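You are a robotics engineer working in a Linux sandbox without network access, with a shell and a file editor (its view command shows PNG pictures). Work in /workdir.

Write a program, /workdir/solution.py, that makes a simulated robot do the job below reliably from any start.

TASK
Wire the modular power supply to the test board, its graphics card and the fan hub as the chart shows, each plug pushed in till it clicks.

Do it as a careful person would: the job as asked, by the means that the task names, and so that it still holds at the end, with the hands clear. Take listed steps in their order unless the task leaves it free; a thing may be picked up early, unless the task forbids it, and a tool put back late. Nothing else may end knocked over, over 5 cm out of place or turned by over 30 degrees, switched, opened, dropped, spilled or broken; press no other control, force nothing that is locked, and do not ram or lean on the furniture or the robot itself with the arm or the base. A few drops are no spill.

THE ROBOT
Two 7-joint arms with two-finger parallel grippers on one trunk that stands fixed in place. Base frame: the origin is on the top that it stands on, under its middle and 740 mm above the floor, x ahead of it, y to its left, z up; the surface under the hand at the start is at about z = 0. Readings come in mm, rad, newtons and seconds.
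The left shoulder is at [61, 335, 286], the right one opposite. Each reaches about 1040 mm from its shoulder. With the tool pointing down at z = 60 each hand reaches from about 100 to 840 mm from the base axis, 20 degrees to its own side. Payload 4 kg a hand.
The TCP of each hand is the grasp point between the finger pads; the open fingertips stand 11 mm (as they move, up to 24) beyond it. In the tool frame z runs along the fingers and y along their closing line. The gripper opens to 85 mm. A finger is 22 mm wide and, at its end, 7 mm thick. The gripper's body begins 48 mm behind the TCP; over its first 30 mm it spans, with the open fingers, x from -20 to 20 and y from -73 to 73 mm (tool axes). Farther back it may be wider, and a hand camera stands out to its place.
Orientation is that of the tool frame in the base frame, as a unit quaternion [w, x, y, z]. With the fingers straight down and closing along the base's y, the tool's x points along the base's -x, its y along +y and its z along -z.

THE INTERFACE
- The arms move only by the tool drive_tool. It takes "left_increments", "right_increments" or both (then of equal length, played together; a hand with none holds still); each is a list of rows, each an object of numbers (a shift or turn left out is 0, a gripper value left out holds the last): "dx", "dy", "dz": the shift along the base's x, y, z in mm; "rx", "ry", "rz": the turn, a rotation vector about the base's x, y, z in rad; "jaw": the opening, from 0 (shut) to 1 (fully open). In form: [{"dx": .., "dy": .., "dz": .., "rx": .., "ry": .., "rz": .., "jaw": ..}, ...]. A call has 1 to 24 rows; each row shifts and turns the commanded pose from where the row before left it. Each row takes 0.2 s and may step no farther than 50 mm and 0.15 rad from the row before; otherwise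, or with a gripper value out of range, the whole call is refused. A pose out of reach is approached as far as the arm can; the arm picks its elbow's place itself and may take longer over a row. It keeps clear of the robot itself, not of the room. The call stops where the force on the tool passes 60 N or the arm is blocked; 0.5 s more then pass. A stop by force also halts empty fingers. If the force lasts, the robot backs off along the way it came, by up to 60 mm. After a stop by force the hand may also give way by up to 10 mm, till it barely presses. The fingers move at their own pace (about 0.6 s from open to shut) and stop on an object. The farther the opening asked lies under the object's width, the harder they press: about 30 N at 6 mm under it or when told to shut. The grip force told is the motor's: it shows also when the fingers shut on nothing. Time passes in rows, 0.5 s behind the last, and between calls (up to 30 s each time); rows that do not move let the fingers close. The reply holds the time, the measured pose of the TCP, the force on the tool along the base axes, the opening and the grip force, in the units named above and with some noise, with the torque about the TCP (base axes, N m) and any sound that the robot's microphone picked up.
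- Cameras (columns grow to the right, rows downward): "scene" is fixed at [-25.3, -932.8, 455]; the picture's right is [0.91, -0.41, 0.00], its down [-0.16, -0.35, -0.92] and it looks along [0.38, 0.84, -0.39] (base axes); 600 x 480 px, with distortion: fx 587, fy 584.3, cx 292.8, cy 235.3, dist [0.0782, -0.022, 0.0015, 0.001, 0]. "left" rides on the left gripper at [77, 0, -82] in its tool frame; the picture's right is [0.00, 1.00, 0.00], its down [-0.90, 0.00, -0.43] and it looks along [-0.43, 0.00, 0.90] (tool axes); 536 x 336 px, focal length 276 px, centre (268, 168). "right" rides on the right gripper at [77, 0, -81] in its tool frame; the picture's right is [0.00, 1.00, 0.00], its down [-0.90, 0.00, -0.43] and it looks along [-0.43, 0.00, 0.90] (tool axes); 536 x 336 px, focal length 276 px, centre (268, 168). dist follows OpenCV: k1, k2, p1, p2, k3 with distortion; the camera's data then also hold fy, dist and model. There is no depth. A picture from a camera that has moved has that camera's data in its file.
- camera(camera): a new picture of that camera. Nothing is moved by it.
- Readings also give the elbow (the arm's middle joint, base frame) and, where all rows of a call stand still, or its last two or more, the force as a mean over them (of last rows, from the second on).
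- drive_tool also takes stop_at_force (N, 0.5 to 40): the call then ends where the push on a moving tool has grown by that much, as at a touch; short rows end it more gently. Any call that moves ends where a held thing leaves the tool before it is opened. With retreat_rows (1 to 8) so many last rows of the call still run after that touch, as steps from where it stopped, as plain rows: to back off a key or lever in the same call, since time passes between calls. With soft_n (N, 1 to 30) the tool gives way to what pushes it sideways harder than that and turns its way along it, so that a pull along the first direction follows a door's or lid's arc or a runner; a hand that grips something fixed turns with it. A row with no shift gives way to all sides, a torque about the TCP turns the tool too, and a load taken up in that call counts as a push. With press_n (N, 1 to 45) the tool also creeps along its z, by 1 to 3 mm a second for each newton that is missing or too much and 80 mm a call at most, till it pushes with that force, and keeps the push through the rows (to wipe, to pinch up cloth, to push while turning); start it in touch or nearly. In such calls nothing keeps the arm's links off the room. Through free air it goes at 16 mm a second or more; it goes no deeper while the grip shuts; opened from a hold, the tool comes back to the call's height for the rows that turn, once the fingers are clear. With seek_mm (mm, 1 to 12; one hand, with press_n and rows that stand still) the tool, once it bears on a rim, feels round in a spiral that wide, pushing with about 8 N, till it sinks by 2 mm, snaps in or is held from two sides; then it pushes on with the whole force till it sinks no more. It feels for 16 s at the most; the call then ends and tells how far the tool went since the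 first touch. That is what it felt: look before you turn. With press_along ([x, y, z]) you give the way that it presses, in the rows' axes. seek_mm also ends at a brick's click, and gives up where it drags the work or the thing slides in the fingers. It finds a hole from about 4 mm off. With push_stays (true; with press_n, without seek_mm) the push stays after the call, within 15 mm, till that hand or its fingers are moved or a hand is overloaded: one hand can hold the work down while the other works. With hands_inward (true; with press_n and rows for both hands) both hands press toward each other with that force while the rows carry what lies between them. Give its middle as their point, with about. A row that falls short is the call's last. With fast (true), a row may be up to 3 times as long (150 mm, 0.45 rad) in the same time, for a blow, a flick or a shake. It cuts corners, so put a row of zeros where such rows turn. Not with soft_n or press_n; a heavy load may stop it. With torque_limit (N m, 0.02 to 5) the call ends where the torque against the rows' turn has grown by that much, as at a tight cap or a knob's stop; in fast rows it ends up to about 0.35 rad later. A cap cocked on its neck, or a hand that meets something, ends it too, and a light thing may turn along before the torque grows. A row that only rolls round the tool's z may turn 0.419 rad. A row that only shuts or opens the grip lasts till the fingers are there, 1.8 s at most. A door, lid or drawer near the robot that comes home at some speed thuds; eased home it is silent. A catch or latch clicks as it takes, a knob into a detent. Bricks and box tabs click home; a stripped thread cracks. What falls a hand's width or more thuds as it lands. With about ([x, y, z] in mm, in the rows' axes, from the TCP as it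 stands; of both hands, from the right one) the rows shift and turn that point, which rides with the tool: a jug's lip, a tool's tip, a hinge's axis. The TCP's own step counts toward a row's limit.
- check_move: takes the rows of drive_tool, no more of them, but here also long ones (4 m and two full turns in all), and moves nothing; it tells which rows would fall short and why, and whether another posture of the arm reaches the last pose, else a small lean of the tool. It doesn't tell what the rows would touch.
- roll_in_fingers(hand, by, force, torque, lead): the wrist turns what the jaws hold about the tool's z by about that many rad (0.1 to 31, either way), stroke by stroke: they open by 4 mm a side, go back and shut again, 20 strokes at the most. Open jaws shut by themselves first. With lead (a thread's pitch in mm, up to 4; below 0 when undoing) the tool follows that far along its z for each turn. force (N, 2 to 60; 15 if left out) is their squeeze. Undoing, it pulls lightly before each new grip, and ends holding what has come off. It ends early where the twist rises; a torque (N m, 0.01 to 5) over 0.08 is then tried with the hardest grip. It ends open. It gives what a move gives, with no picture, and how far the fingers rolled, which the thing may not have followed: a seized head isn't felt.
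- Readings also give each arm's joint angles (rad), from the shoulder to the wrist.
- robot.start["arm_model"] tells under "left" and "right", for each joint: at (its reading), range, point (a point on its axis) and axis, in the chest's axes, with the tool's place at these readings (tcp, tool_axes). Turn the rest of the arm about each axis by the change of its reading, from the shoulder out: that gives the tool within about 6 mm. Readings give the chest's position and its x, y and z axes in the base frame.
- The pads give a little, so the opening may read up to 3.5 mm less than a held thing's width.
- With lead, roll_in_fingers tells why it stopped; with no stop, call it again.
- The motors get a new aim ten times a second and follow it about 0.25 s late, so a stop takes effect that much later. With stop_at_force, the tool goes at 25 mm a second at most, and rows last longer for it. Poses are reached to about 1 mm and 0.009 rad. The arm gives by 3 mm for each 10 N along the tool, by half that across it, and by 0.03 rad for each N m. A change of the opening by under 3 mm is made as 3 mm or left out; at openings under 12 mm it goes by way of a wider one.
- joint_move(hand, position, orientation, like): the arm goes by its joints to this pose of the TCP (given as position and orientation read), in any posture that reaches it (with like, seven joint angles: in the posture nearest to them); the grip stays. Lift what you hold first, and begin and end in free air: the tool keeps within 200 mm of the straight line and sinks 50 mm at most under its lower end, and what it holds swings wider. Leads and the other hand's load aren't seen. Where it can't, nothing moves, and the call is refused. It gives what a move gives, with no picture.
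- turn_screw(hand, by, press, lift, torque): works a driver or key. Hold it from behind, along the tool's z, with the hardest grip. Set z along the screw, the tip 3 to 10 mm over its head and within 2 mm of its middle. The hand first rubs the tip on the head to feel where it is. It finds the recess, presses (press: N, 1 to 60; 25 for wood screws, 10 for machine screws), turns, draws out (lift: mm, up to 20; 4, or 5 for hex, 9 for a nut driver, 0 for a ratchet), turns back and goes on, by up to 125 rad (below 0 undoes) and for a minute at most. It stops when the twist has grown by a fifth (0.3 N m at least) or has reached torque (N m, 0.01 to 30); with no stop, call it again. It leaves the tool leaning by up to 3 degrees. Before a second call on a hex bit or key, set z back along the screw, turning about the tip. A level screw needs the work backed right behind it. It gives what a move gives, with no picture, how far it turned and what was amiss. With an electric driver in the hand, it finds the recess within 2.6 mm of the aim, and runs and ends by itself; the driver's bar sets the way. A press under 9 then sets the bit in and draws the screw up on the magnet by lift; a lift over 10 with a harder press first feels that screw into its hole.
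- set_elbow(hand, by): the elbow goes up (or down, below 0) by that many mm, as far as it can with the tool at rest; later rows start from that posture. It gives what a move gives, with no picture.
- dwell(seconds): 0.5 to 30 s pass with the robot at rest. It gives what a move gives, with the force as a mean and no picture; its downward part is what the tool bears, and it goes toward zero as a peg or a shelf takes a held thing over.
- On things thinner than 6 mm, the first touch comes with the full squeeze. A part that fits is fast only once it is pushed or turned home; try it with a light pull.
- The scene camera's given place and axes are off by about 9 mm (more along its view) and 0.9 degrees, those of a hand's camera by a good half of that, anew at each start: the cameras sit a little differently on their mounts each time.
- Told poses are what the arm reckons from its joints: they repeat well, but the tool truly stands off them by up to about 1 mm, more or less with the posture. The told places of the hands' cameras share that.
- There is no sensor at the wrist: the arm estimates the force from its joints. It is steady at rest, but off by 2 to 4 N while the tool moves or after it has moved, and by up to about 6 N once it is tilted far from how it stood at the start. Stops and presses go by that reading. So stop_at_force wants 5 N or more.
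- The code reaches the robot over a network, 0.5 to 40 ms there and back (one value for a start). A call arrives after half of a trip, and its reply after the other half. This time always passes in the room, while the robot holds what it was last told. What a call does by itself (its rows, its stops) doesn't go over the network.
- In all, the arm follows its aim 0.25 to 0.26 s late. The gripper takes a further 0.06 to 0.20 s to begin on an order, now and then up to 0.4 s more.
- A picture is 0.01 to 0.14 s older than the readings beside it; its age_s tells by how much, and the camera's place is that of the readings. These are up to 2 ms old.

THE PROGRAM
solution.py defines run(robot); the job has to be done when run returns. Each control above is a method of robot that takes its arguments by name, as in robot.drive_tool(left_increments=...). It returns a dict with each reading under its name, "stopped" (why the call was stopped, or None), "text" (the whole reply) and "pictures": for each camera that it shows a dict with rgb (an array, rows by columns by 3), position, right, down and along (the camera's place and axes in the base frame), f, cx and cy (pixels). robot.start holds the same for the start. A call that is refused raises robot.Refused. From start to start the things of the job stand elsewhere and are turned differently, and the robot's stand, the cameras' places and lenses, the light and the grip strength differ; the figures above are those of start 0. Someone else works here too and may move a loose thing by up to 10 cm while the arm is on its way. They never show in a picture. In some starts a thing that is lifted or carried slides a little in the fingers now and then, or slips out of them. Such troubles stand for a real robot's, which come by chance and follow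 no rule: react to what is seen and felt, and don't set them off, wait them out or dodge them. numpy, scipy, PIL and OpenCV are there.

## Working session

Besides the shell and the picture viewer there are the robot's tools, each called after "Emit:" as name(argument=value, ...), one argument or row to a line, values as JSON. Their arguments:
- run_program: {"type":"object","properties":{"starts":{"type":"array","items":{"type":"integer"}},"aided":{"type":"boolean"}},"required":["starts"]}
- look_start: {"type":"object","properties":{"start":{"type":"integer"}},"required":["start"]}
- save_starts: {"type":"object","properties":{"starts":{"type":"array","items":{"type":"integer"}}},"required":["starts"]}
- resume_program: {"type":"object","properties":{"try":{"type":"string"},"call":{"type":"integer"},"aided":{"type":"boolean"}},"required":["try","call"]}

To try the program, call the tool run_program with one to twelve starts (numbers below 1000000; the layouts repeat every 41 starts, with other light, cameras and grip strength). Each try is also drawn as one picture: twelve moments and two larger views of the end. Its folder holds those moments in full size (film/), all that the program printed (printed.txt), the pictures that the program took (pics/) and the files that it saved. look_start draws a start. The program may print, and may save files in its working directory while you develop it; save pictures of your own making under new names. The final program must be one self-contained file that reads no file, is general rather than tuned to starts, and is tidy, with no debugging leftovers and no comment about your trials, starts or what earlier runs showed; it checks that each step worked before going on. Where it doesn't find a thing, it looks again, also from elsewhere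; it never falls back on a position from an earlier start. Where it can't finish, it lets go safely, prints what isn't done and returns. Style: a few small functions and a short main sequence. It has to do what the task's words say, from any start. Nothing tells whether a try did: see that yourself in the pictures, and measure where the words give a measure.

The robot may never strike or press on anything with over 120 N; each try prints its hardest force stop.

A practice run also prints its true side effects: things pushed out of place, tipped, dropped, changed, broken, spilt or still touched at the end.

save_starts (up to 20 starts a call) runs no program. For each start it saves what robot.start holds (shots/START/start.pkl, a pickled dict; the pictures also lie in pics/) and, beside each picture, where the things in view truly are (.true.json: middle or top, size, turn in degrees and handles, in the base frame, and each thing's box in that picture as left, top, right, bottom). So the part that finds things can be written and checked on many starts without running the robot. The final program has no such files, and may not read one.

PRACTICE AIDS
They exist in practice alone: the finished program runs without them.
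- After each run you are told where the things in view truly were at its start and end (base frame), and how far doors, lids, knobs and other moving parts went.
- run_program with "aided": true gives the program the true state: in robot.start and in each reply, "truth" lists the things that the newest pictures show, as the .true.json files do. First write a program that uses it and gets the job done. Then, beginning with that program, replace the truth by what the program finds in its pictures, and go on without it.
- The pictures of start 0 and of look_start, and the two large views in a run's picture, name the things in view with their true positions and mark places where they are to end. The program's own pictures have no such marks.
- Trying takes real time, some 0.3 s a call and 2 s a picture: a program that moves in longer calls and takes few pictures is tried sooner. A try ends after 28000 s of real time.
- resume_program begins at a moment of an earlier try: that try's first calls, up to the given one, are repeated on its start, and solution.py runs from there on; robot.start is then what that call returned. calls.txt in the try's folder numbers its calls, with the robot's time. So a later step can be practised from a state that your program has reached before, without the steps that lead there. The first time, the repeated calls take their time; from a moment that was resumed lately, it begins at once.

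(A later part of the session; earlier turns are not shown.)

```bash
cd /workdir && cat p5_cell.py p6_plugs.py dbg.py; cat at.sh lg2.sh
```

```text
# ---------------------------------------------------------------- the work cell

UP = (0, 0, 1)
SURROUNDINGS = {(name, colour): Shape(carried(inv(T), fixture.parts), 2, 35 if name == 'test board' else 45)
                for name, fixture in FIXTURES.items() for colour, T in fixture.sockets.items()}


class Cell:
    """The robot and what it knows of the things around it."""

    def __init__(self, robot):
        self.robot, self.last, self.sounds = robot, robot.start, []
        self.things, self.seated, self.keep_out = {}, {}, [(pose(), UNSEEN)]
        self.left, self.right = self.arms = Arm(self, 'left'), Arm(self, 'right')

    def call(self, what, **arguments):
        try:
            self.last = getattr(self.robot, what)(**arguments)
        except self.robot.Refused as reason:
            raise Trouble(f'a move was refused: {reason}')
        self.sounds.append(str(self.last.get('heard', '')))
        return self.last

    def heard(self, sound, since):
        return sum(sounds.count(sound) for sounds in self.sounds[since:])

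    def known(self, arms=None, fixtures=True):
        """The poses and boxes of what the cameras are expected to show."""
        hands = [(arm.tool, hand_parts(arm.width)) for arm in arms or self.arms]
        return hands + [*self.seated.values()] + [*self.things.values()] * fixtures

    def clearance(self, points, table=True):
        """The distance from points to the table, the things on it and the robot's mast."""
        x, y, z = np.moveaxis(points, -1, 0)
        mast = np.stack([40 - 0.35 * (np.clip(z, 100, 700) - 100), 0 * y, np.minimum(z, 700)], -1)
        gaps = np.minimum(z if table else np.inf, norm(points - mast, axis=-1) - 45)
        for T, parts in [*self.things.values(), *self.seated.values(), *self.keep_out]:
            gaps = np.minimum(gaps, parts_gap(points @ inv(T)[:3, :3].T + inv(T)[:3, 3], parts))
        return gaps

    def hidden(self, point, eyes, arm):
        """From which eyes a known thing or the arm's hand covers the point."""
        ways = (eyes - point).astype('f')
        return np.any([ray_hits(apply(inv(T), point), ways @ T[:3, :3], part) < 1 for T, parts in self.known([arm]) for part in parts], 0)

    def take_turn(self, point):
        """The arm on the side of a point, with the other one out of its way."""
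        arm = self.left if point[1] > 0 else self.right
        arm.other.retire()
        return arm

    def socket(self, job):
        return self.things[job.fixture][0] @ FIXTURES[job.fixture].sockets[job.colour]


def parts_gap(points, parts):
    low, high = np.array([(part.low, part.high) for part in parts], 'f').transpose(1, 2, 0)
    out = [np.maximum(low[k] - points[..., k, None].astype('f'), points[..., k, None].astype('f') - high[k]) for k in range(3)]
    return (np.sqrt(sum(np.maximum(k, 0) ** 2 for k in out)) + np.minimum(np.maximum(np.maximum(out[0], out[1]), out[2]), 0)).min(-1)


def quality(shape, views, T):
    """The shares of a shape's edges and colours that the views bear out."""
    edges, colours, rims, faces = sum(view.score(shape, T[None, None], 0) for view in views).ravel()
    return edges / (rims + 20), colours / (faces + 20)


def calibrate(arm, targets):
    """Takes pictures from above, and finds from them the colour of the mat and, by the fingers, how the camera truly sits."""
    shots = [(arm.look(np.array(target), 400, UP), arm.tool) for target in targets]
    arm.tint = np.median([mat_tint(view.picture['rgb']) for view, _ in shots], 0)
    seeds = nudge(random.normal(size=(400, 6)) * [4, 4, 6, 0, 0, 0], np.zeros(3))
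    fingers, _ = fit(Shape(pads(arm.width), 2), [View(view.picture, arm.lens, arm.tint) for view, _ in shots], seeds,
                     [1, 1, 1, 0.2, 0.2, 0.2], fading(1.5, 24), straying(pose(), [6, 6, 6, 0.4, 0.4, 0.4]))
    arm.lens = inv(fingers[0]) @ arm.lens
    return [View(view.picture, tool @ arm.lens, arm.tint, [(tool, hand_parts(85))]) for view, tool in shots]


def survey(cell):
    """Finds the fixtures and the chart from above, and gives each arm a place to wait at."""
    views = [view for arm in cell.arms for view in calibrate(arm, [(300, 130 * arm.side, 0), (380, 220 * arm.side, 0), (300, 330 * arm.side, 0)])]
    shape, grid = Shape(BENCH, 20), np.mgrid[280:700:25, -400:150:25, 0:1].reshape(3, -1).T
    bench = fit(shape, views, pose(grid), [1, 1, 0, 0, 0, 0.3], fading(12, 12), most=4)[0][0]
    print('bench', six(bench), np.round(quality(shape, views, bench), 2))  # dbg
    if quality(shape, views, bench)[1] < 0.2:
        raise Trouble('the power supply and the test board were not found')
    seeds = bench @ nudge(random.uniform(-1, 1, (1500, 6)) * [60, 70, 0, 0, 0, 12] + [0, 305, 0, 0, 0, 0], np.zeros(3))
    chart = fit(Shape(CHART_FOOT, 8), views, seeds, [1, 3, 0, 0, 0, 0.4], fading(6, 12), most=6)[0][0]
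    cell.things = {name: (bench @ fixture.place, fixture.parts) for name, fixture in FIXTURES.items()}
    cell.things['chart'], cell.keep_out = (chart @ CHART_LEAN, CHART), [(bench, WALLS)]
    for arm in cell.arms:
        waits = [arm.plan([pose([250, y * arm.side, 400], turn('ZY', 0, 180))]) for y in ((430, 400) if arm.side > 0 else (580, 550))]
        arm.rest = min(waits, key=lambda wait: wait[0])[1][0]
        arm.retire()


def measure_fixture(cell, job):
    """Looks at the job's socket from close by and corrects the pose of its fixture. Returns the views."""
    socket, (T, parts) = cell.socket(job), cell.things[job.fixture]
    arm, shape = cell.take_turn(socket[:3, 3]), Shape(parts, 2 if job.fixture == 'fan hub' else 5)
    ways = unit(UP - 1.3 * socket[:3, 0]) + [(0, -0.35, 0), (0, 0.35, 0)] - 0.5 * socket[2, 0] * socket[:3, 2]
    shots = [(arm.look(socket[:3, 3], 170, way), cell.known(fixtures=False)) for way in ways]
    views = [view.among(rest) for view, rest in shots]
    seeds = T @ nudge(random.normal(size=(100, 6)) * [4, 4, 0, 0, 0, 0.5], np.zeros(3))
    found = fit(shape, views, seeds, [1, 1, 0, 0, 0, 0.3], fading(2, 14), straying(T, [4, 4, 1, 1, 1, 0.4]), most=4)[0][0]
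    print(' fixture', job.fixture, six(found), six(inv(T) @ found), np.round(quality(shape, views, found), 2))  # dbg
    cell.things[job.fixture] = found, parts
    return [view.among(rest + [*cell.things.values()]) for view, rest in shots]


def locate_socket(job, arm, view):
    """Where the job's socket appears to be in a view, in which the arm holds a plug before it."""
    socket = arm.cell.socket(job)
    view = view.among(arm.cell.known(fixtures=False) + [(arm.plug, plug_parts(job.colour))])
    seeds = socket @ pose(random.normal(size=(150, 3)) * 2)
    return fit(SURROUNDINGS[job.fixture, job.colour], [view], seeds, [1, 1, 1, 0, 0, 0], fading(1, 10), straying(socket, [1.5] * 6, [view]), most=3)[0][0]


# ---------------------------------------------------------------- finding plugs

PLUGS = {colour: Shape(plug_parts(colour), 2 if colour != 'black' else 2.5) for colour in WIDTH}
CORNERS = {colour: [p for part in plug_parts(colour) for p in itertools.product(*zip(part.low, part.high))] for colour in WIDTH}
HEART = np.array([-3., 0, 1])


def spots(cell, colour, views, low, high, step):
    """The points between two corners at which the views agree best on a lump of a plug's colour."""
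    def votes(what, blur):
        evidence, seen = np.array([view.glance(what, points, blur) for view in views]).transpose(1, 0, 2)
        return ((evidence + 1) * seen).sum(0) / np.maximum(seen.sum(0), 2)
    points = np.mgrid[tuple(slice(a, b, step) for a, b in zip(low, high))].reshape(3, -1).T.astype(float)
    points = points[votes(colour, 4.5) > 0.65 + 0.003 * points[:, 2]]
    points, found = points[cell.clearance(points) > 1], []
    worth = votes(colour, 4.5) - 0.3 * votes(colour, 10 + WIDTH[colour] / 2) - 0.004 * points[:, 2]
    if colour == 'white':  # So much else is white that its yellow lead must show beside it.
        worth += 2 * np.minimum(votes(STRANDS[colour], 14), 0.5)
    while len(points) and len(found) < 8:
        near = norm(points - points[worth.argmax()], axis=1) < 14 + WIDTH[colour] / 2
        found.append(points[near & (worth > worth.max() - 0.2)].mean(0))
        points, worth = points[~near], worth[~near]
    return found


def fit_plug(colour, views, spot):
    """The pose of the plug at a spot, however it lies. One that seems to hover just over the table is set down on it."""
    shape, wide, n = PLUGS[colour], WIDTH[colour], 2000
    axes = np.concatenate([Rot.random(n // 2, random).as_matrix(), turn('ZYX', *(random.normal(size=(3, n // 2)) * [[500], [10], [20]]))])
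    seeds = pose(spot + random.normal(size=(n, 3)) * 2, axes) @ pose(random.normal(size=(n, 1)) * [0, wide / 5, 0] - HEART)
    height = lambda poses: apply(poses, CORNERS[colour])[..., 2].min(-1)
    sunk = lambda poses: 4 * np.minimum(height(poses) + 0.5, 0) ** 2
    seeds[:, 2, 3] -= np.minimum(height(seeds), 0)
    spread = [1, wide / 20, 1, 4, 4, 2 + 30 / wide]
    best = fit(shape, views, seeds, spread, fading(2.2, 10), sunk, most=40, keep=4)[0][0]
    flips = [pose([-3.5 * (end > 0), y, 0], turn('xz', roll, end)) for roll in (0, 90, 180, 270) for end in (0, 180) for y in (-wide / 5, 0, wide / 5)]
    P = fit(shape, views, best @ flips, spread, fading(1.2, 14), sunk, most=24, keep=8)[0][0]
    sight = np.mean([view.camera[:3, 3] for view in views], 0) - P[:3, 3]
    return P, pose(-sight / sight[2] * height(P) * (height(P) < 3)) @ P


def plugs_near(arm, colour, spot, most, strict):
    """Looks closely at a spot and at the plugs around it. Returns their poses and the views."""
    views, aims, found = [], [], []
    for _ in range(3):
        aims.append(spot)
        views.append(arm.look(spot, 165, (-0.3, 0.3 * arm.side, 1)))
        views.append(arm.look(spot, 165, UP, views[-1:]))
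        points = spots(arm.cell, colour, views, np.maximum(aims[0] - [90, 90, 40], [70, -1e3, 4]), aims[0] + [90, 90, 30], 3)[:most + 1]
        spot = next((point for point in points[:most] if norm(aims - point, axis=1).min() > 35), None)
        if spot is None:
            break
    for point in points:
        seen, P = fit_plug(colour, views, point)
        edges, colours = quality(PLUGS[colour], views, seen)
        note('plug', colour, P, round(seen[2, 3] - P[2, 3], 1), round(edges, 2), round(colours, 2))  # dbg
        if edges * (colours + 0.3) > strict and all(norm(change(P, other)[0]) > 12 for other in found):
            found.append(P)
            if len(found) == most:
                break
    return found, views


def find_plugs(cell, job):
    """Searches for the lead's loose plugs, where it is expected first and then over the whole table."""
    job.views, visited = [], [(0, 0, 0)]
    for middle in (job.near, job.near + random.normal(size=3) * [60, 60, 0], (300, -330, 0), (300, 330, 0), (330, 0, 0)):
        arm = cell.take_turn(middle)
        with suppress(Trouble):
            job.views = job.views[-4:] + [arm.look(np.array(middle), 370, (0, 0.3 * side, 1)) for side in (arm.side, -arm.side)]
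            fresh = [spot for spot in spots(cell, job.colour, job.views, (90, -650, 6), (640, 650, 130), 5) if norm(visited - spot, axis=1).min() > 50
                     and (job.anchor is None or norm(spot - job.anchor[:3, 3]) < LEAD[job.colour])]
            for spot in fresh[:2]:
                note('spot', job.colour, pose(spot))  # dbg
                visited.append(spot)
                found, views = plugs_near(cell.take_turn(spot), job.colour, spot, 2 if job.anchor is None else 1, 0.19 * 0.75 ** job.vain_searches)
                if found:
                    return found, views
    job.vain_searches += 1
    raise Trouble(f'no loose {job.colour} plug was found')


def refit(colour, views, P, doubt):
    """The pose of a plug that is expected at P, give or take `doubt`. A single view must make a strong case for a large change."""
    def search(doubt):
        seeds = P @ nudge(random.normal(size=(800, 6)) * doubt * np.linspace(0, 2, 800)[:, None], HEART)
        poses, worths = fit(PLUGS[colour], views, seeds, np.minimum(doubt, [1, 1, 1, 4, 4, 3]), fading(max(1, doubt[2] / 3), 14), straying(P, doubt, views), most=10)
        return poses[0], worths[0]
    (close, worth), (far, more) = search(np.minimum(doubt, [0.6, 0.6, 0.6, 1.5, 1.5, 1.5])), search(np.array(doubt))
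    found = far if more > worth + 18 * (len(views) == 1) else close
    note('refit', colour, found, six(inv(P) @ found), round(worth), round(more), np.round(quality(PLUGS[colour], views, found), 2))  # dbg
    return found


def trace(cell, colour, views, P):
    """Points 10 mm apart along a lead, from the back of its plug on."""
    bends, n = np.zeros((12, 3)), 1000
    for spread in (0.15, 0.12, 0.1, 0.08, 0.06, 0.04, 0.03):
        tried = bends + random.normal(size=(n, 12, 3)) * spread * random.random((n, 1, 1))
        points = apply(P, [-13., 0, 0]) + 10 * np.cumsum(unit(np.cumsum(tried, 1) - P[:3, 0]), 1)
        evidence, seen = np.array([view.glance(STRANDS[colour], points.reshape(-1, 3), 15 * spread + 1) for view in views]).transpose(1, 0, 2)
        worth = ((evidence + 0.6) * seen).sum(0).reshape(n, -1) - 10 * (tried ** 2).sum(2) + 0.3 * np.minimum(cell.clearance(points) - 2, 0)
        bends = tried[(best := np.argsort(-worth.sum(1)))[:15]].mean(0)
    borne_out = ((evidence + 0.65) * seen).sum(0).reshape(n, -1)[best[0]] > 0
    return points[best[0]][:np.argmin([*(borne_out[1:] | borne_out[:-1]), False]) + 1]


def plug_in_socket(job, views):
    """The pose of a plug that is seen in the job's socket, by the lead that comes out of it; else None."""
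    near = straying(job.socket @ ahead(-4), [2.5, 0.7, 0.7, 1.5, 3, 1.5])
    penalty = lambda poses: near(poses) + 10 * np.maximum((inv(job.socket) @ poses)[..., 0, 3], 0) ** 2
    P = fit(PLUGS[job.colour], views, [job.socket @ ahead(x) for x in np.arange(-8, 0, 0.5)], [1, 0.7, 0.7, 1, 2, 1], fading(0.6, 8), penalty, most=4)[0][0]
    evidence, seen = np.array([view.glance(STRANDS[job.colour], apply(P, np.mgrid[-44:-28:2, -2:3:2, 0:1].reshape(3, -1).T), 1.5) for view in views]).transpose(1, 0, 2)
    sign = np.where(seen, evidence, -0.7).mean() + 2 * quality(PLUGS[job.colour], views, P)[0]
    print('  in socket?', round(float(sign), 2), six(inv(job.socket) @ P))  # dbg
    return P if sign > -0.2 else None

import re, pickle, time, traceback, warnings
warnings.filterwarnings('ignore')
class Logger:
    """development wrapper: logs each call, saves pictures with readings and truth"""
    def __init__(self, robot):
        self.r, self.start, self.Refused, self.last, self.n, self.k = robot, robot.start, robot.Refused, robot.start, 0, 0
        self.truth = robot.start.get('truth'); self.alltruth = {}; self.cell = None; self.notes = []
    def refresh(self, cam):
        self.camera(camera=cam); return ''
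    def record(self, name, kw, r):
        slim = lambda r: r and {k: v for k, v in r.items() if k not in ('pictures', 'arm_model', 'truth')}
        with open('calls.pkl', 'ab') as f: pickle.dump((self.k, name, kw, slim(self.last), slim(r)), f)
    def state(self):
        c = self.cell
        return c and dict(things=dict(c.things), seated=dict(c.seated), keep_out=list(c.keep_out), lens={a.name: a.lens for a in c.arms}, tint={a.name: a.tint for a in c.arms}, rest={a.name: a.rest for a in c.arms}, grip={a.name: a.grip for a in c.arms}, call=self.k)
    def __getattr__(self, name):
        def f(**kw):
            self.k += 1
            try:
                r = getattr(self.r, name)(**kw)
            except self.r.Refused as e:
                self.record(name, kw, None); print(f'    #{self.k} REFUSED', name, str(e)[:300]); raise
            if name != 'camera': self.record(name, kw, r)
            if name == 'camera':
                pickle.dump(dict(cam=kw['camera'], pic=r['pictures'][kw['camera']], reading={k: v for k, v in self.last.items() if k not in ('pictures', 'arm_model')}, truth=r.get('truth'), state=self.state()), open(f'snap_{self.n:03d}.pkl', 'wb'))
                self.truth = r.get('truth')
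                for nm in {t['name'] for t in self.truth or []}: self.alltruth[nm] = [t for t in self.truth if t['name'] == nm]
                print(f'    #{self.k} snap {self.n} {kw["camera"]}'); self.n += 1
                return r
            self.last = r
            h = kw.get('hand') or ('left' if 'left_increments' in kw else 'right')
            opts = {k: (np.round(v, 2).tolist() if k == 'press_along' else v) for k, v in kw.items() if k not in ('hand', 'position', 'orientation', 'like') and not k.endswith('increments')}
            extra = {k: v for k, v in r.items() if not k.startswith(('left', 'right', 'chest', 'stop', 'hardest')) and k not in ('t', 'text', 'pictures', 'truth')}
            if name == 'joint_move':
                print(f'    #{self.k} jm', h[0], r['t'], r[h + '_position'], 'e', round(float(norm(np.subtract(r[h + '_position'], kw['position']))), 1), 'q', np.round(r[h + '_joint angles'], 1).tolist(), 'dq', round(float(np.abs(np.subtract(r[h + '_joint angles'], kw['like'])).max()), 2), 'F', r[h + '_contact_force'], 'w', r[h + '_width'], (r['stopped'] or '')[:200], extra or '')
            else:
                print(f'    #{self.k} dr', h[0], r['t'], r[h + '_position'], 'F', r[h + '_contact_force'], 'T', r[h + '_ft_torque'], 'w', r[h + '_width'], r[h + '_gripper_force'], opts or '', (r['stopped'] or '')[:110], extra or '')
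            return r
        return f

def six(T): return np.r_[T[:3, 3], np.degrees(Rot.from_matrix(T[:3, :3]).as_rotvec())].round(1)
np.set_printoptions(suppress=True, precision=2, linewidth=200, legacy='1.25')
def note(what, colour, P, *more):
    ts = [t for t in LOG.truth or [] if t['name'].startswith(colour) and 'plug' in t['name']]
    c = apply(P, [-8.8, 0, 1.8]); txt = ''
    if ts:
        t = min(ts, key=lambda t: norm(c - t['centre']))
        txt = f"| truth-est {((t['centre'] - c) @ P[:3, :3]).round(1)} yaw {t['yaw'] + 90} tilt {t['tilt']} z {t['foot_top_z']}"
    ypr = Rot.from_matrix(P[:3, :3]).as_euler('ZYX', degrees=True).round().astype(int)
    print(' ', what, colour, P[:3, 3].round(1), ypr, *more, txt)
    LOG.notes.append((LOG.n - 1, what, colour, P)); pickle.dump(LOG.notes, open('notes.pkl', 'wb'))
_init = Cell.__init__
def _hook(self, robot):
    _init(self, robot); robot.cell = self
Cell.__init__ = _hook
def restore(robot, state):
    robot.start.setdefault('pictures', {}).update({n: dict(position=[0, 0, 0], right=[1, 0, 0], down=[0, 1, 0], along=[0, 0, 1]) for n in ('left', 'right')})
    cell = Cell(robot); cell.things, cell.seated, cell.keep_out = dict(state['things']), dict(state['seated']), list(state['keep_out'])
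    for a in cell.arms:
        a.lens, a.tint, a.rest, a.grip = state['lens'][a.name], state['tint'][a.name], state.get('rest', {}).get(a.name, a.joints), state.get('grip', {}).get(a.name)
    return cell
_run = run
def run(robot):
    global LOG
    import sys
    out = sys.stdout
    sys.stdout = open('log.txt', 'w', buffering=1)
    LOG = Logger(robot)
    try:
        _run(LOG)
    except Exception:
        print(traceback.format_exc())
    sys.stdout.close(); sys.stdout = out
    text = open('log.txt').read()
    print(text.count('\nok '), 'ok;', text.count("'pop"), 'pops;', '; '.join(re.sub(r'^(...)\w* plug, (.).*?: (the )?', r'\1-\2:', l)[:36] for l in text.split('\n') if l and not l.startswith((' ', 'ok', 'bench', 'Not')))[-300:])
#!/bin/bash
# at.sh RUN "JOB text" from-pattern [to-pattern] [width]
awk -v j=" JOB $2" 'index($0,j)==1{f=1;next} /^ JOB/{f=0} f' runs/$1/log.txt | grep -v '^  option' | sed -n "/$3/,/${4:-NEVER}/p" | sed -E "s/, 'press_along': \[[^]]*\]//; s/stopped in row ([0-9]+) \((left|right) hand\): /STOP\1 /; s/the force on the tool changed by as much as was asked[^{]*/touch/; s/^ +//; s/, /,/g; s/ T \[[^]]*\]//; s/ q \[[^]]*\]//; s/'//g; s/ +/ /g; s/stop_at_force/saf/" | cut -c1-${5:-150}
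#!/bin/bash
grep -E '^ (pick|depth|laid|JOB|handover|hop|wedge|rim|caught)|^  (ready|in sock)|^[a-zA-Z]|'"'pop" runs/$1/log.txt | sed -E 's/^  ready [a-z]+ \[[^]]*\] \[[^]]*\] +\| truth-est/  rdy/; s/ z \[.*//; s/^ +(#[0-9]+).*pop.*/ POP\1/; s/ +/ /g; s/pick ([a-z]+) ([a-z])[a-z]+ ([a-z]+ -?[0-9]+) -?[0-9]+ \[.*\]/\1 \2 \3/; s/(handover [0-9]+) .*/\1/; s/ hop [-0-9.]+ [-0-9.]+ ([-0-9.]+) \[.*/~\1/; s/ yaw / y/; s/ tilt / t/; s/\.0 t/ t/; s/^(...)[a-z]* plug, (.)[a-z ]*: (the )?/XX \1-\2 /; s/ in socket\? ([-0-9.]+) \[ *([-0-9.]+).*/ in?\1,\2/; s/laid \[ *([-0-9]+)[.0-9]* ([-0-9]+).*/laid \1 \2/; s/True/T/; s/False/F/; s/depth /d/' | awk '/^ JOB/{printf "\n"; next} /^~/{printf "%s", $0; next} {printf " |%s", substr($0,1,60)}' | sed 's/| /|/g; s/\[ /[/g'; echo
```

```bash
cd /workdir && ./lg2.sh 032_start83 | cut -c1-260
```

```text
 |bench [513.7 -141.8 0. 0. 0. 0.5] [0.38 0.48]
 |socket r body 0 48 |rdy [1.4 -0.7 0.1] y0 t89 |rim -0.4~2.3 |d8.9 T |ok bla-p
 |table r lead 0 120 |XX bla-t plug must be taken anew |laid 384 -296
 |table r lead -15 122 |XX bla-t plug must be taken anew |laid 355 -288
 |socket r body 60 90 |rdy [-0.2 0.4 0. ] y-90 t1 |rim -0.1~3.7 |d9.1 T |ok bla-t
 |socket r body 0 55 |rdy [0.7 -0. -0. ] y0 t88 |rim -0.5~2.8 |d12.6 T |ok blu-p
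 |handover r nose -160 66 |handover 19 |rdy [-0.2 -0.3 -0.4] y0 t2 |rim 0.6~0.7~0.2~-0.1~0.4~0.3~0.6~0.5~0.7~0.6~0.7~0.7~0.6~1.1 |rdy [0.9 -0.4 1. ] y0 t1 |rim -1.4~3.7 |d7.9 T |ok blu-f
 |handover l nose 0 45 |handover 19 |XX whi-t left arm was stopped: stopped (left hand): the held
 |handover l nose 10 58 |handover 21 |XX whi-t left arm was stopped: stopped (left hand): the held
 |handover r nose 30 62 |handover 22 |XX whi-t right arm was stopped: stopped (right hand): the he
 |handover l nose 10 58 |handover 21 |XX whi-t left arm was stopped: stopped (left hand): the held
 |handover l nose 0 62 |handover 20 |XX whi-t left arm was stopped: stopped (left hand): the held
 |handover l nose 0 68 |handover 21 |XX whi-t left arm was stopped: stopped (left hand): the held
 |handover l nose 20 77 |handover 19 |XX whi-t left arm was stopped: stopped (left hand): the held
 |handover l nose -10 87 |handover 21 |XX whi-t left arm was stopped: stopped (left hand): the held
 |handover l nose 0 81 |handover 21 |XX whi-t left arm was stopped: stopped (left hand): the held
 |handover l nose 0 85 |handover 20 |XX whi-t jaws missed the plug
 |socket l body 0 61 |XX whi-p left arm was stopped: stopped (left hand): the held
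 |socket l body 0 60 |XX whi-p left arm was stopped: stopped (left hand): the held
 |socket l body 0 66 |XX whi-p left arm was stopped: stopped (left hand): the held
 |socket l body 0 78 |XX whi-p left arm was stopped: stopped (left hand): the held
 |socket l body -10 87 |XX whi-p left arm was stopped: stopped (left hand): the held
 |socket l body -20 78 |XX whi-p left arm was stopped: stopped (left hand): the held
 |socket l body -30 93 |XX whi-p left arm was stopped: stopped (left hand): the held
 |handover l nose -10 89 |XX whi-p jaws missed the plug
 |handover l nose -20 90 |handover 22 |XX whi-p left arm was stopped: stopped (left hand): the held
 |socket l body -20 85 |XX whi-p left arm was stopped: stopped (left hand): the held
 |handover l nose 0 76 |handover 23 |rdy [0.1 -0.1 -0.1] y179 t1 |rim -0.9~4.1 |d8.5 T |ok red-t
 |handover l nose 150 102 |handover 35 |XX red-p left arm was stopped: stopped in row 4 (left hand): |laid 177 -80
 |handover l flat 10 86 |handover 34 |rdy [1.1 1. 0.7] y-3 t91 |rim 0.6~9.6 |d10.2 T |ok red-p |Not done: the white plug is not in the test board. |Not done: the white plug is not in the power supply.
```

```bash
cd /workdir && ./at.sh 032_start83 "white test board 0" "plug white" "" 210 | sed 's/{head pan[^}]*}//' | head -70
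```

```text
plug white [413.1 241.6 5.5] [28 -2 1] -0.1 0.36 0.86 | truth-est [ 0.5 -0.7 -0. ] yaw 28.0 tilt 89 z [0.0,14.0]
plug white [388.9 287.3 5.1] [29 0 0] 0.4 0.36 0.86 | truth-est [ 0.7 -0.5 0.1] yaw 28.0 tilt 90 z [0.0,14.0]
pick handover left nose 0 13 [413.1 241.6 5.5 1.1 -1.4 27.6] 45
#522 dr l 965.8 [436.6,256.0,84.6] F [-0.3,1.1,-1.5] w 29.7 0.1 
#523 jm l 967.5 [443.5,257.0,222.3] e 1.3 dq 0.03 F [-1.3,0.8,-2.4] w 29.7 
#524 jm l 969.1 [433.4,254.9,223.6] e 0.3 dq 0.03 F [-0.3,0.0,-1.4] w 29.7 
#525 jm l 970.6 [422.6,246.5,225.3] e 0.8 dq 0.03 F [1.1,0.7,-1.3] w 29.7 
#526 jm l 972.5 [423.6,247.4,87.0] e 0.3 dq 0.04 F [0.8,-0.2,-1.8] w 29.7 
#527 dr l 974.4 [424.0,247.5,51.7] F [0.0,0.6,-0.2] w 29.7 0.1 {saf: 20} 
#528 snap 70 left
refit white [413.5 241.5 5.7] [28 -1 0] [ 0.4 -0.3 0.2 -0.3 0.8 0.8] 173 174 [0.38 0.79] | truth-est [ 0. -0.4 -0.3] yaw 28.0 tilt 89 z [0.0,14.0]
#529 dr l 976.0 [424.2,247.2,42.5] F [-0.2,-0.2,-0.4] w 29.7 0.1 {saf: 20} 
#530 dr l 977.7 [425.4,247.2,27.3] F [0.3,-0.1,0.1] w 29.7 0.1 {saf: 8} 
#531 dr l 978.6 [425.5,247.1,27.5] F [0.5,-0.4,0.4] w 15.8 29.5 
#532 dr l 980.1 [422.9,246.2,51.8] F [-4.0,-1.7,-3.1] w 15.8 29.9 {saf: 20} 
handover 19 [433.8 169.6 197.3 -16.5 42.6 27.1]
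#533 jm l 987.0 [430.1,246.9,119.6] e 37.9 dq 0.15 F [0.6,-0.7,-1.7] w 3.6 stopped (left hand): the held thing left the tool; the commanded pose is now the measured one 
white plug,test board: the left arm was stopped: stopped (left hand): the held thing left the tool; the commanded pose is now the measured one
#534 dr l 987.9 [429.6,247.0,118.7] F [0.4,0.1,-0.8] w 29.7 0.1 
#535 jm l 989.7 [422.0,249.9,221.3] e 0.3 dq 0.05 F [0.1,0.2,-1.8] w 29.7 
#536 jm l 992.6 [629.2,199.3,401.8] e 0.6 dq 0.09 F [1.0,0.2,-1.0] w 29.7 
#537 jm l 995.7 [644.4,379.3,546.4] e 0.6 dq 0.04 F [1.9,-0.1,-1.2] w 29.7 
#538 jm l 998.7 [487.3,494.9,464.3] e 0.7 dq 0.03 F [0.9,0.7,-1.1] w 29.7 
#539 jm l 1001.7 [249.8,400.1,399.4] e 0.6 dq 0.03 F [0.6,-0.3,-0.6] w 29.7 
```

```bash
cd /workdir && cat ms.py; grep -n "JOB white test board 0" -A 60 runs/032_start83/log.txt | grep snap; python3 ms.py 032_start83 "[66,67,68,69]" 2 1.6
```

```text
import sys
exec(open('/workdir/lib.py').read())
run=sys.argv[1]; ns=eval(sys.argv[2]); cols=int(sys.argv[3]); sc=float(sys.argv[4]) if len(sys.argv)>4 else 1
ims=[]
for n in ns:
    im=(255*(snap(run,n)['pic']['rgb']/255.)**0.75).astype(np.uint8); im=cv2.resize(im,None,fx=sc,fy=sc,interpolation=cv2.INTER_AREA)
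    cv2.putText(im,str(n),(3,14),0,.5,(255,255,0),1); ims.append(im)
mont(ims,cols,'/workdir/v/a.png')
625-    #486 snap 62 left
630-    #491 snap 63 left
635-    #495 snap 64 left
638-    #498 snap 65 left
645-    #504 snap 66 left
650-    #509 snap 67 left
657-    #516 snap 68 left
662-    #521 snap 69 left
```

View /workdir/v/a.png

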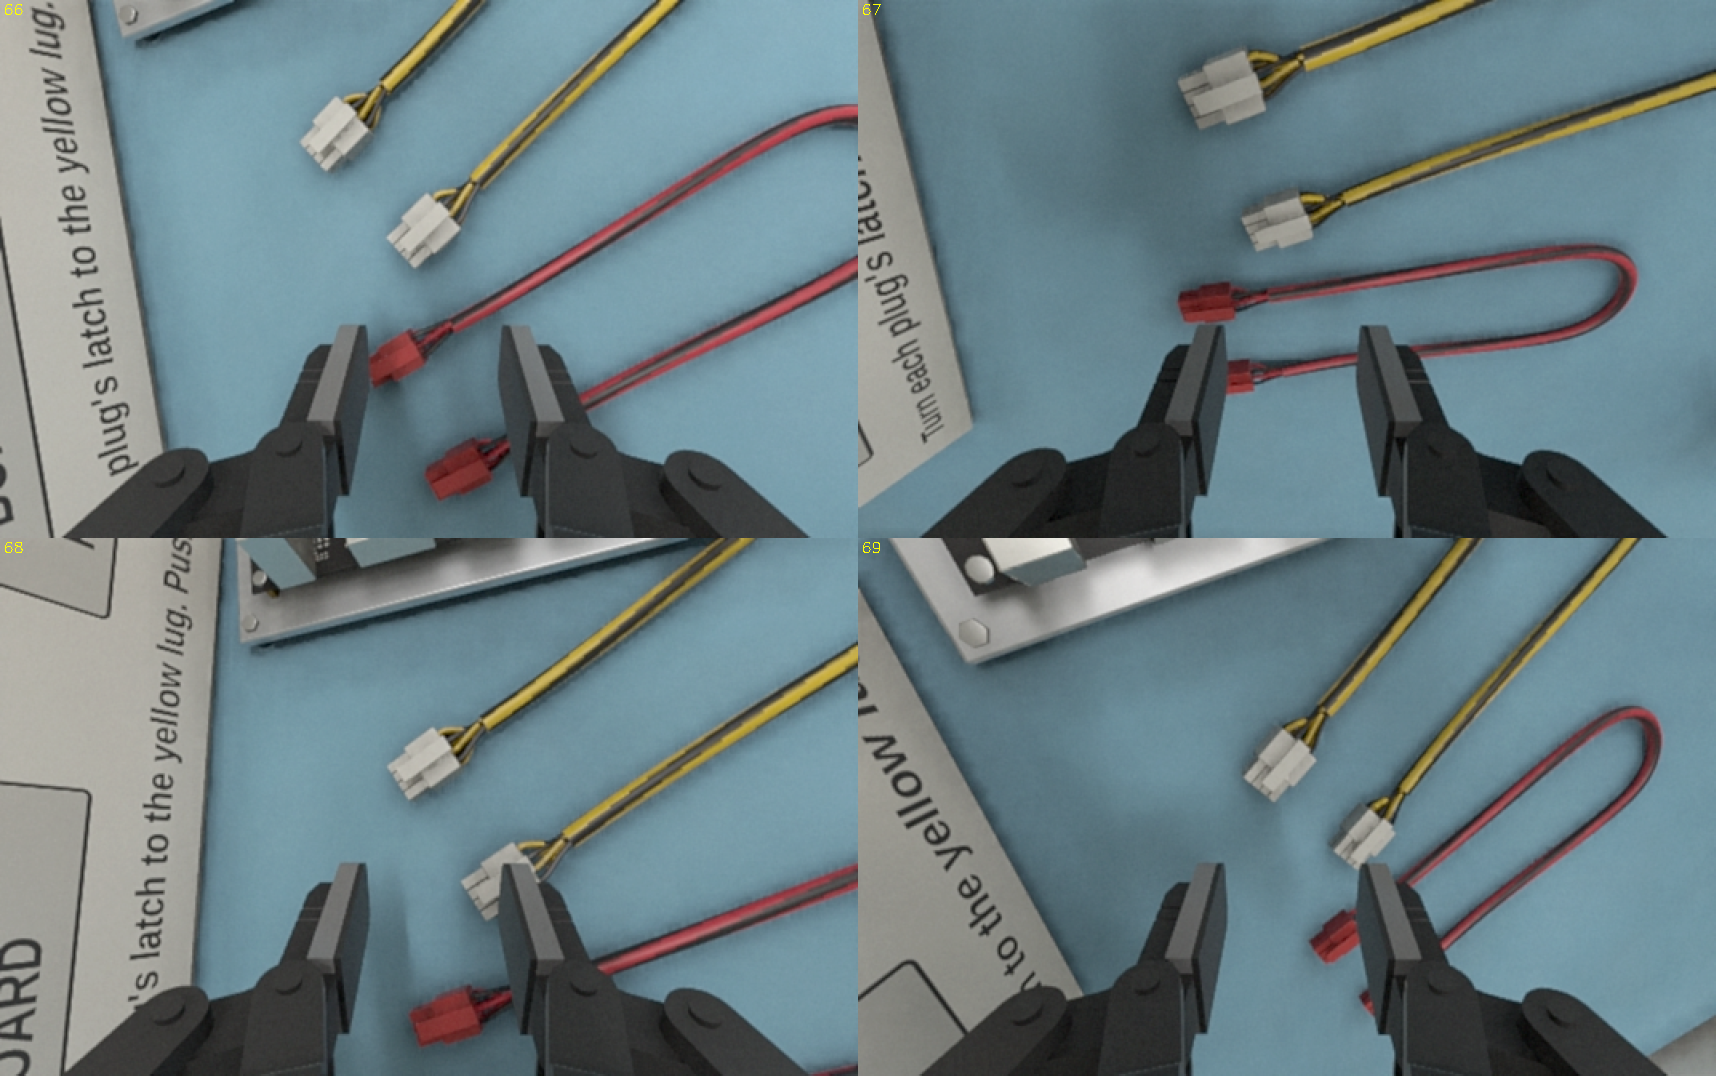

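```bash
cd /workdir && python3 ms.py 032_start83 "[0,1,64,65]" 2 1.6
```

```text
(no output)
```

View /workdir/v/a.png

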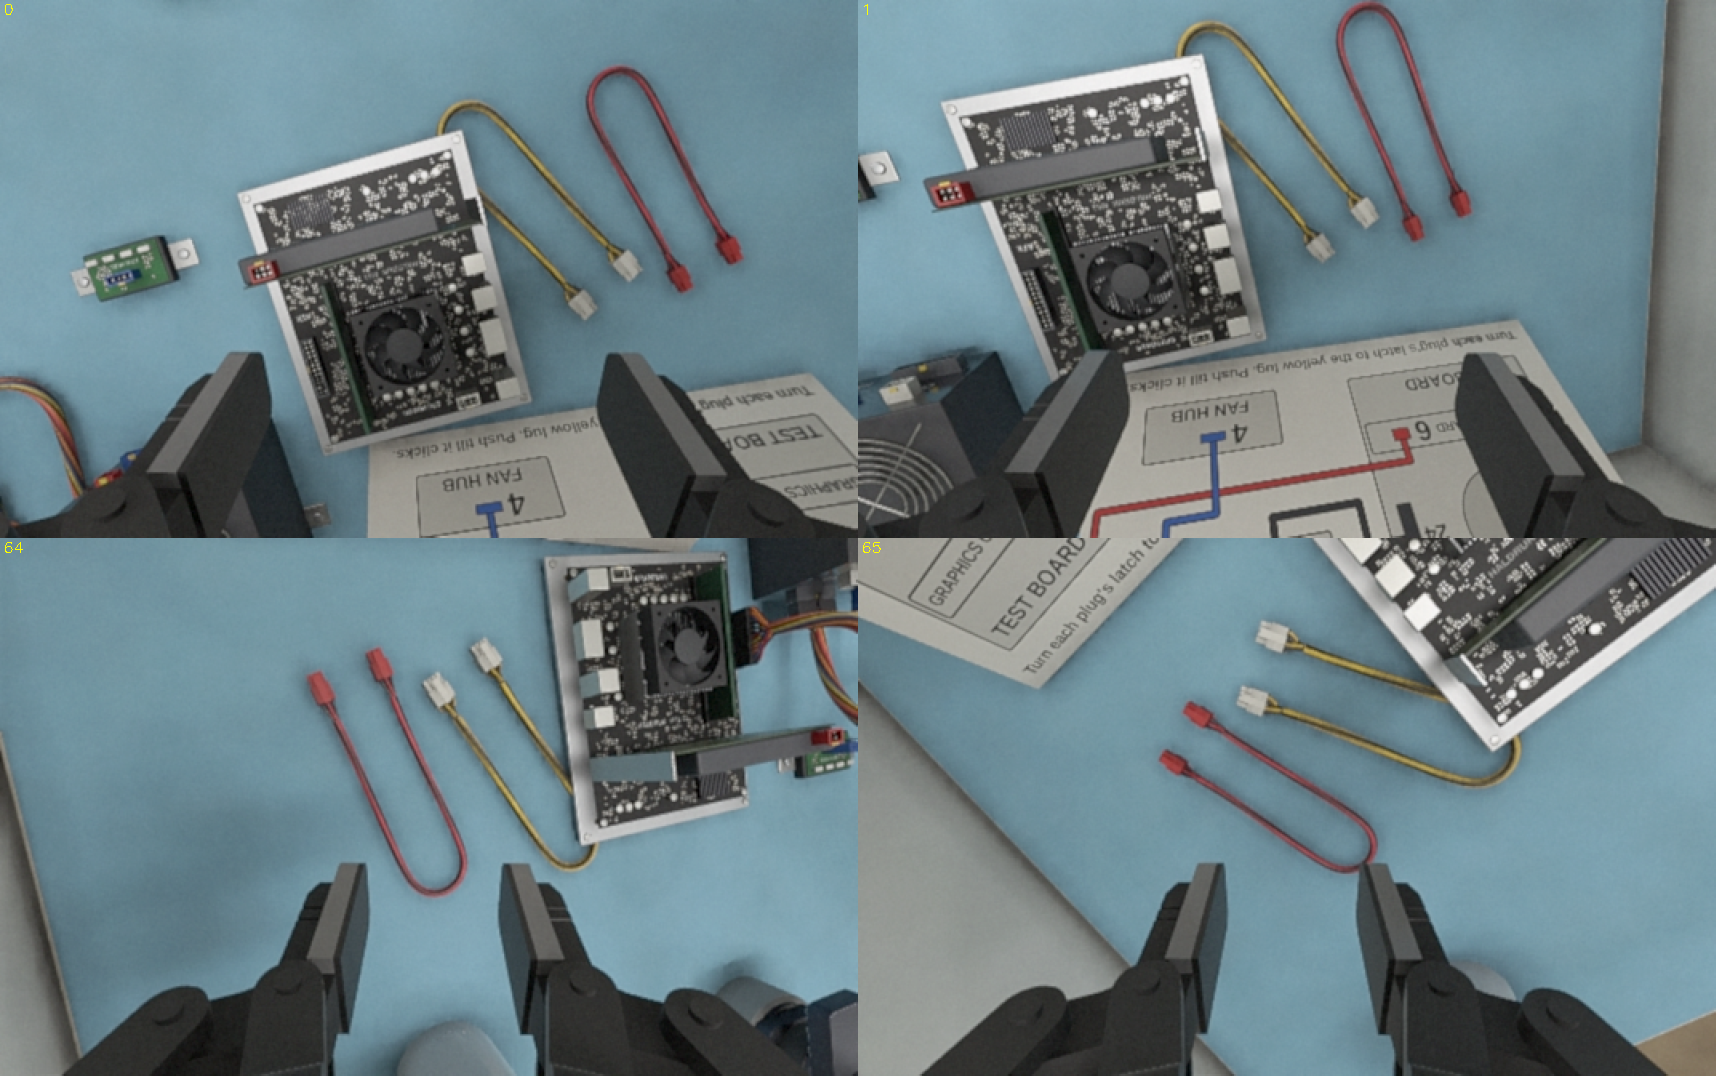

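```bash
cd /workdir && ls shots | tr '\n' ' '; echo; ls runs | tr '\n' ' '; echo; ls runs/032_start83 | grep -v snap_ ; cat runs/032_start83/printed.txt | head -50
```

```text
0 1 10 11 12 13 14 15 16 17 18 19 2 20 21 22 23 24 25 26 27 28 29 3 30 31 32 33 34 35 36 37 38 39 4 5 6 7 8 9 
002_start1 004_start10 005_start10 006_start10 007_start10 008_start10 009_start10 010_start10 011_start10 012_start0 012_start12 012_start14 012_start17 012_start20 012_start21 012_start25 012_start26 012_start3 012_start38 012_start5 012_start9 013_start3 014_start3 015_start12 015_start17 015_start25 015_start26 015_start9 016_start10 016_start17 016_start3 017_start10 017_start17 017_start3 017_start9 018_start3 019_start10 019_start17 019_start3 019_start9 020_start10 021_start17 022_start17 023_start0 023_start10 023_start12 023_start25 023_start3 024_start0 024_start10 024_start12 024_start14 024_start17 024_start20 024_start21 024_start25 024_start3 024_start37 024_start38 024_start9 025_start41 025_start44 025_start50 025_start51 025_start53 025_start55 025_start58 025_start61 025_start62 025_start66 025_start78 025_start79 026_start78 027_start78 028_start78 029_start78 030_start50 031_start44 032_start100 032_start83 032_start84 032_start86 032_start87 032_start88 032_start89 032_start90 032_start93 032_start95 032_start97 032_start98 
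calls.pkl
calls.txt
film
film.png
log.txt
notes.pkl
pics
printed.txt
solution.py
6 ok; 0 pops; opped ; whi-p:left arm was stopped: stopped ; whi-p:left arm was stopped: stopped ; whi-p:left arm was stopped: stopped ; whi-p:left arm was stopped: stopped ; whi-p:jaws missed the plug; whi-p:left arm was stopped: stopped ; whi-p:left arm was stopped: stopped ; red-p:left arm was stopped: stopped 
```

```bash
cd /workdir && ls shots/1 shots/1/pics runs/032_start83/film runs/032_start83/pics | head -50; python3 -c "
import cv2,numpy as np,glob
ims=[]
for f in ['shots/1/pics/000_left.png','shots/1/pics/000_scene.png']+sorted(glob.glob('runs/032_start83/pics/000*png')):
    im=cv2.imread(f); print(f,im.shape); ims.append(cv2.resize(im,(804,504)))
while len(ims)%2: ims.append(0*ims[0])
cv2.imwrite('v/a.png',np.vstack([np.hstack(ims[i:i+2]) for i in range(0,len(ims),2)]))
"
```

```text
runs/032_start83/film:
00_0s.png
01_74s.png
02_179s.png
03_352s.png
04_712s.png
05_972s.png
06_1221s.png
07_1699s.png
08_2334s.png
09_2882s.png
10_3368s.png
11_3910s.png

runs/032_start83/pics:
000_left.json
000_left.png
000_right.json
000_right.png
000_scene.json
000_scene.png
003_left.json
003_left.png
005_left.json
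005_left.png
009_left.json
009_left.png
013_right.json
013_right.png
019_right.json
019_right.png
022_right.json
022_right.png
039_right.json
039_right.png
045_right.json
045_right.png
051_right.json
051_right.png
054_right.json
054_right.png
059_right.json
059_right.png
066_right.json
066_right.png
072_right.json
072_right.png
078_right.json
078_right.png
089_right.json
shots/1/pics/000_left.png (336, 536, 3)
shots/1/pics/000_scene.png (480, 600, 3)
runs/032_start83/pics/000_left.png (336, 536, 3)
runs/032_start83/pics/000_right.png (336, 536, 3)
runs/032_start83/pics/000_scene.png (480, 600, 3)
```

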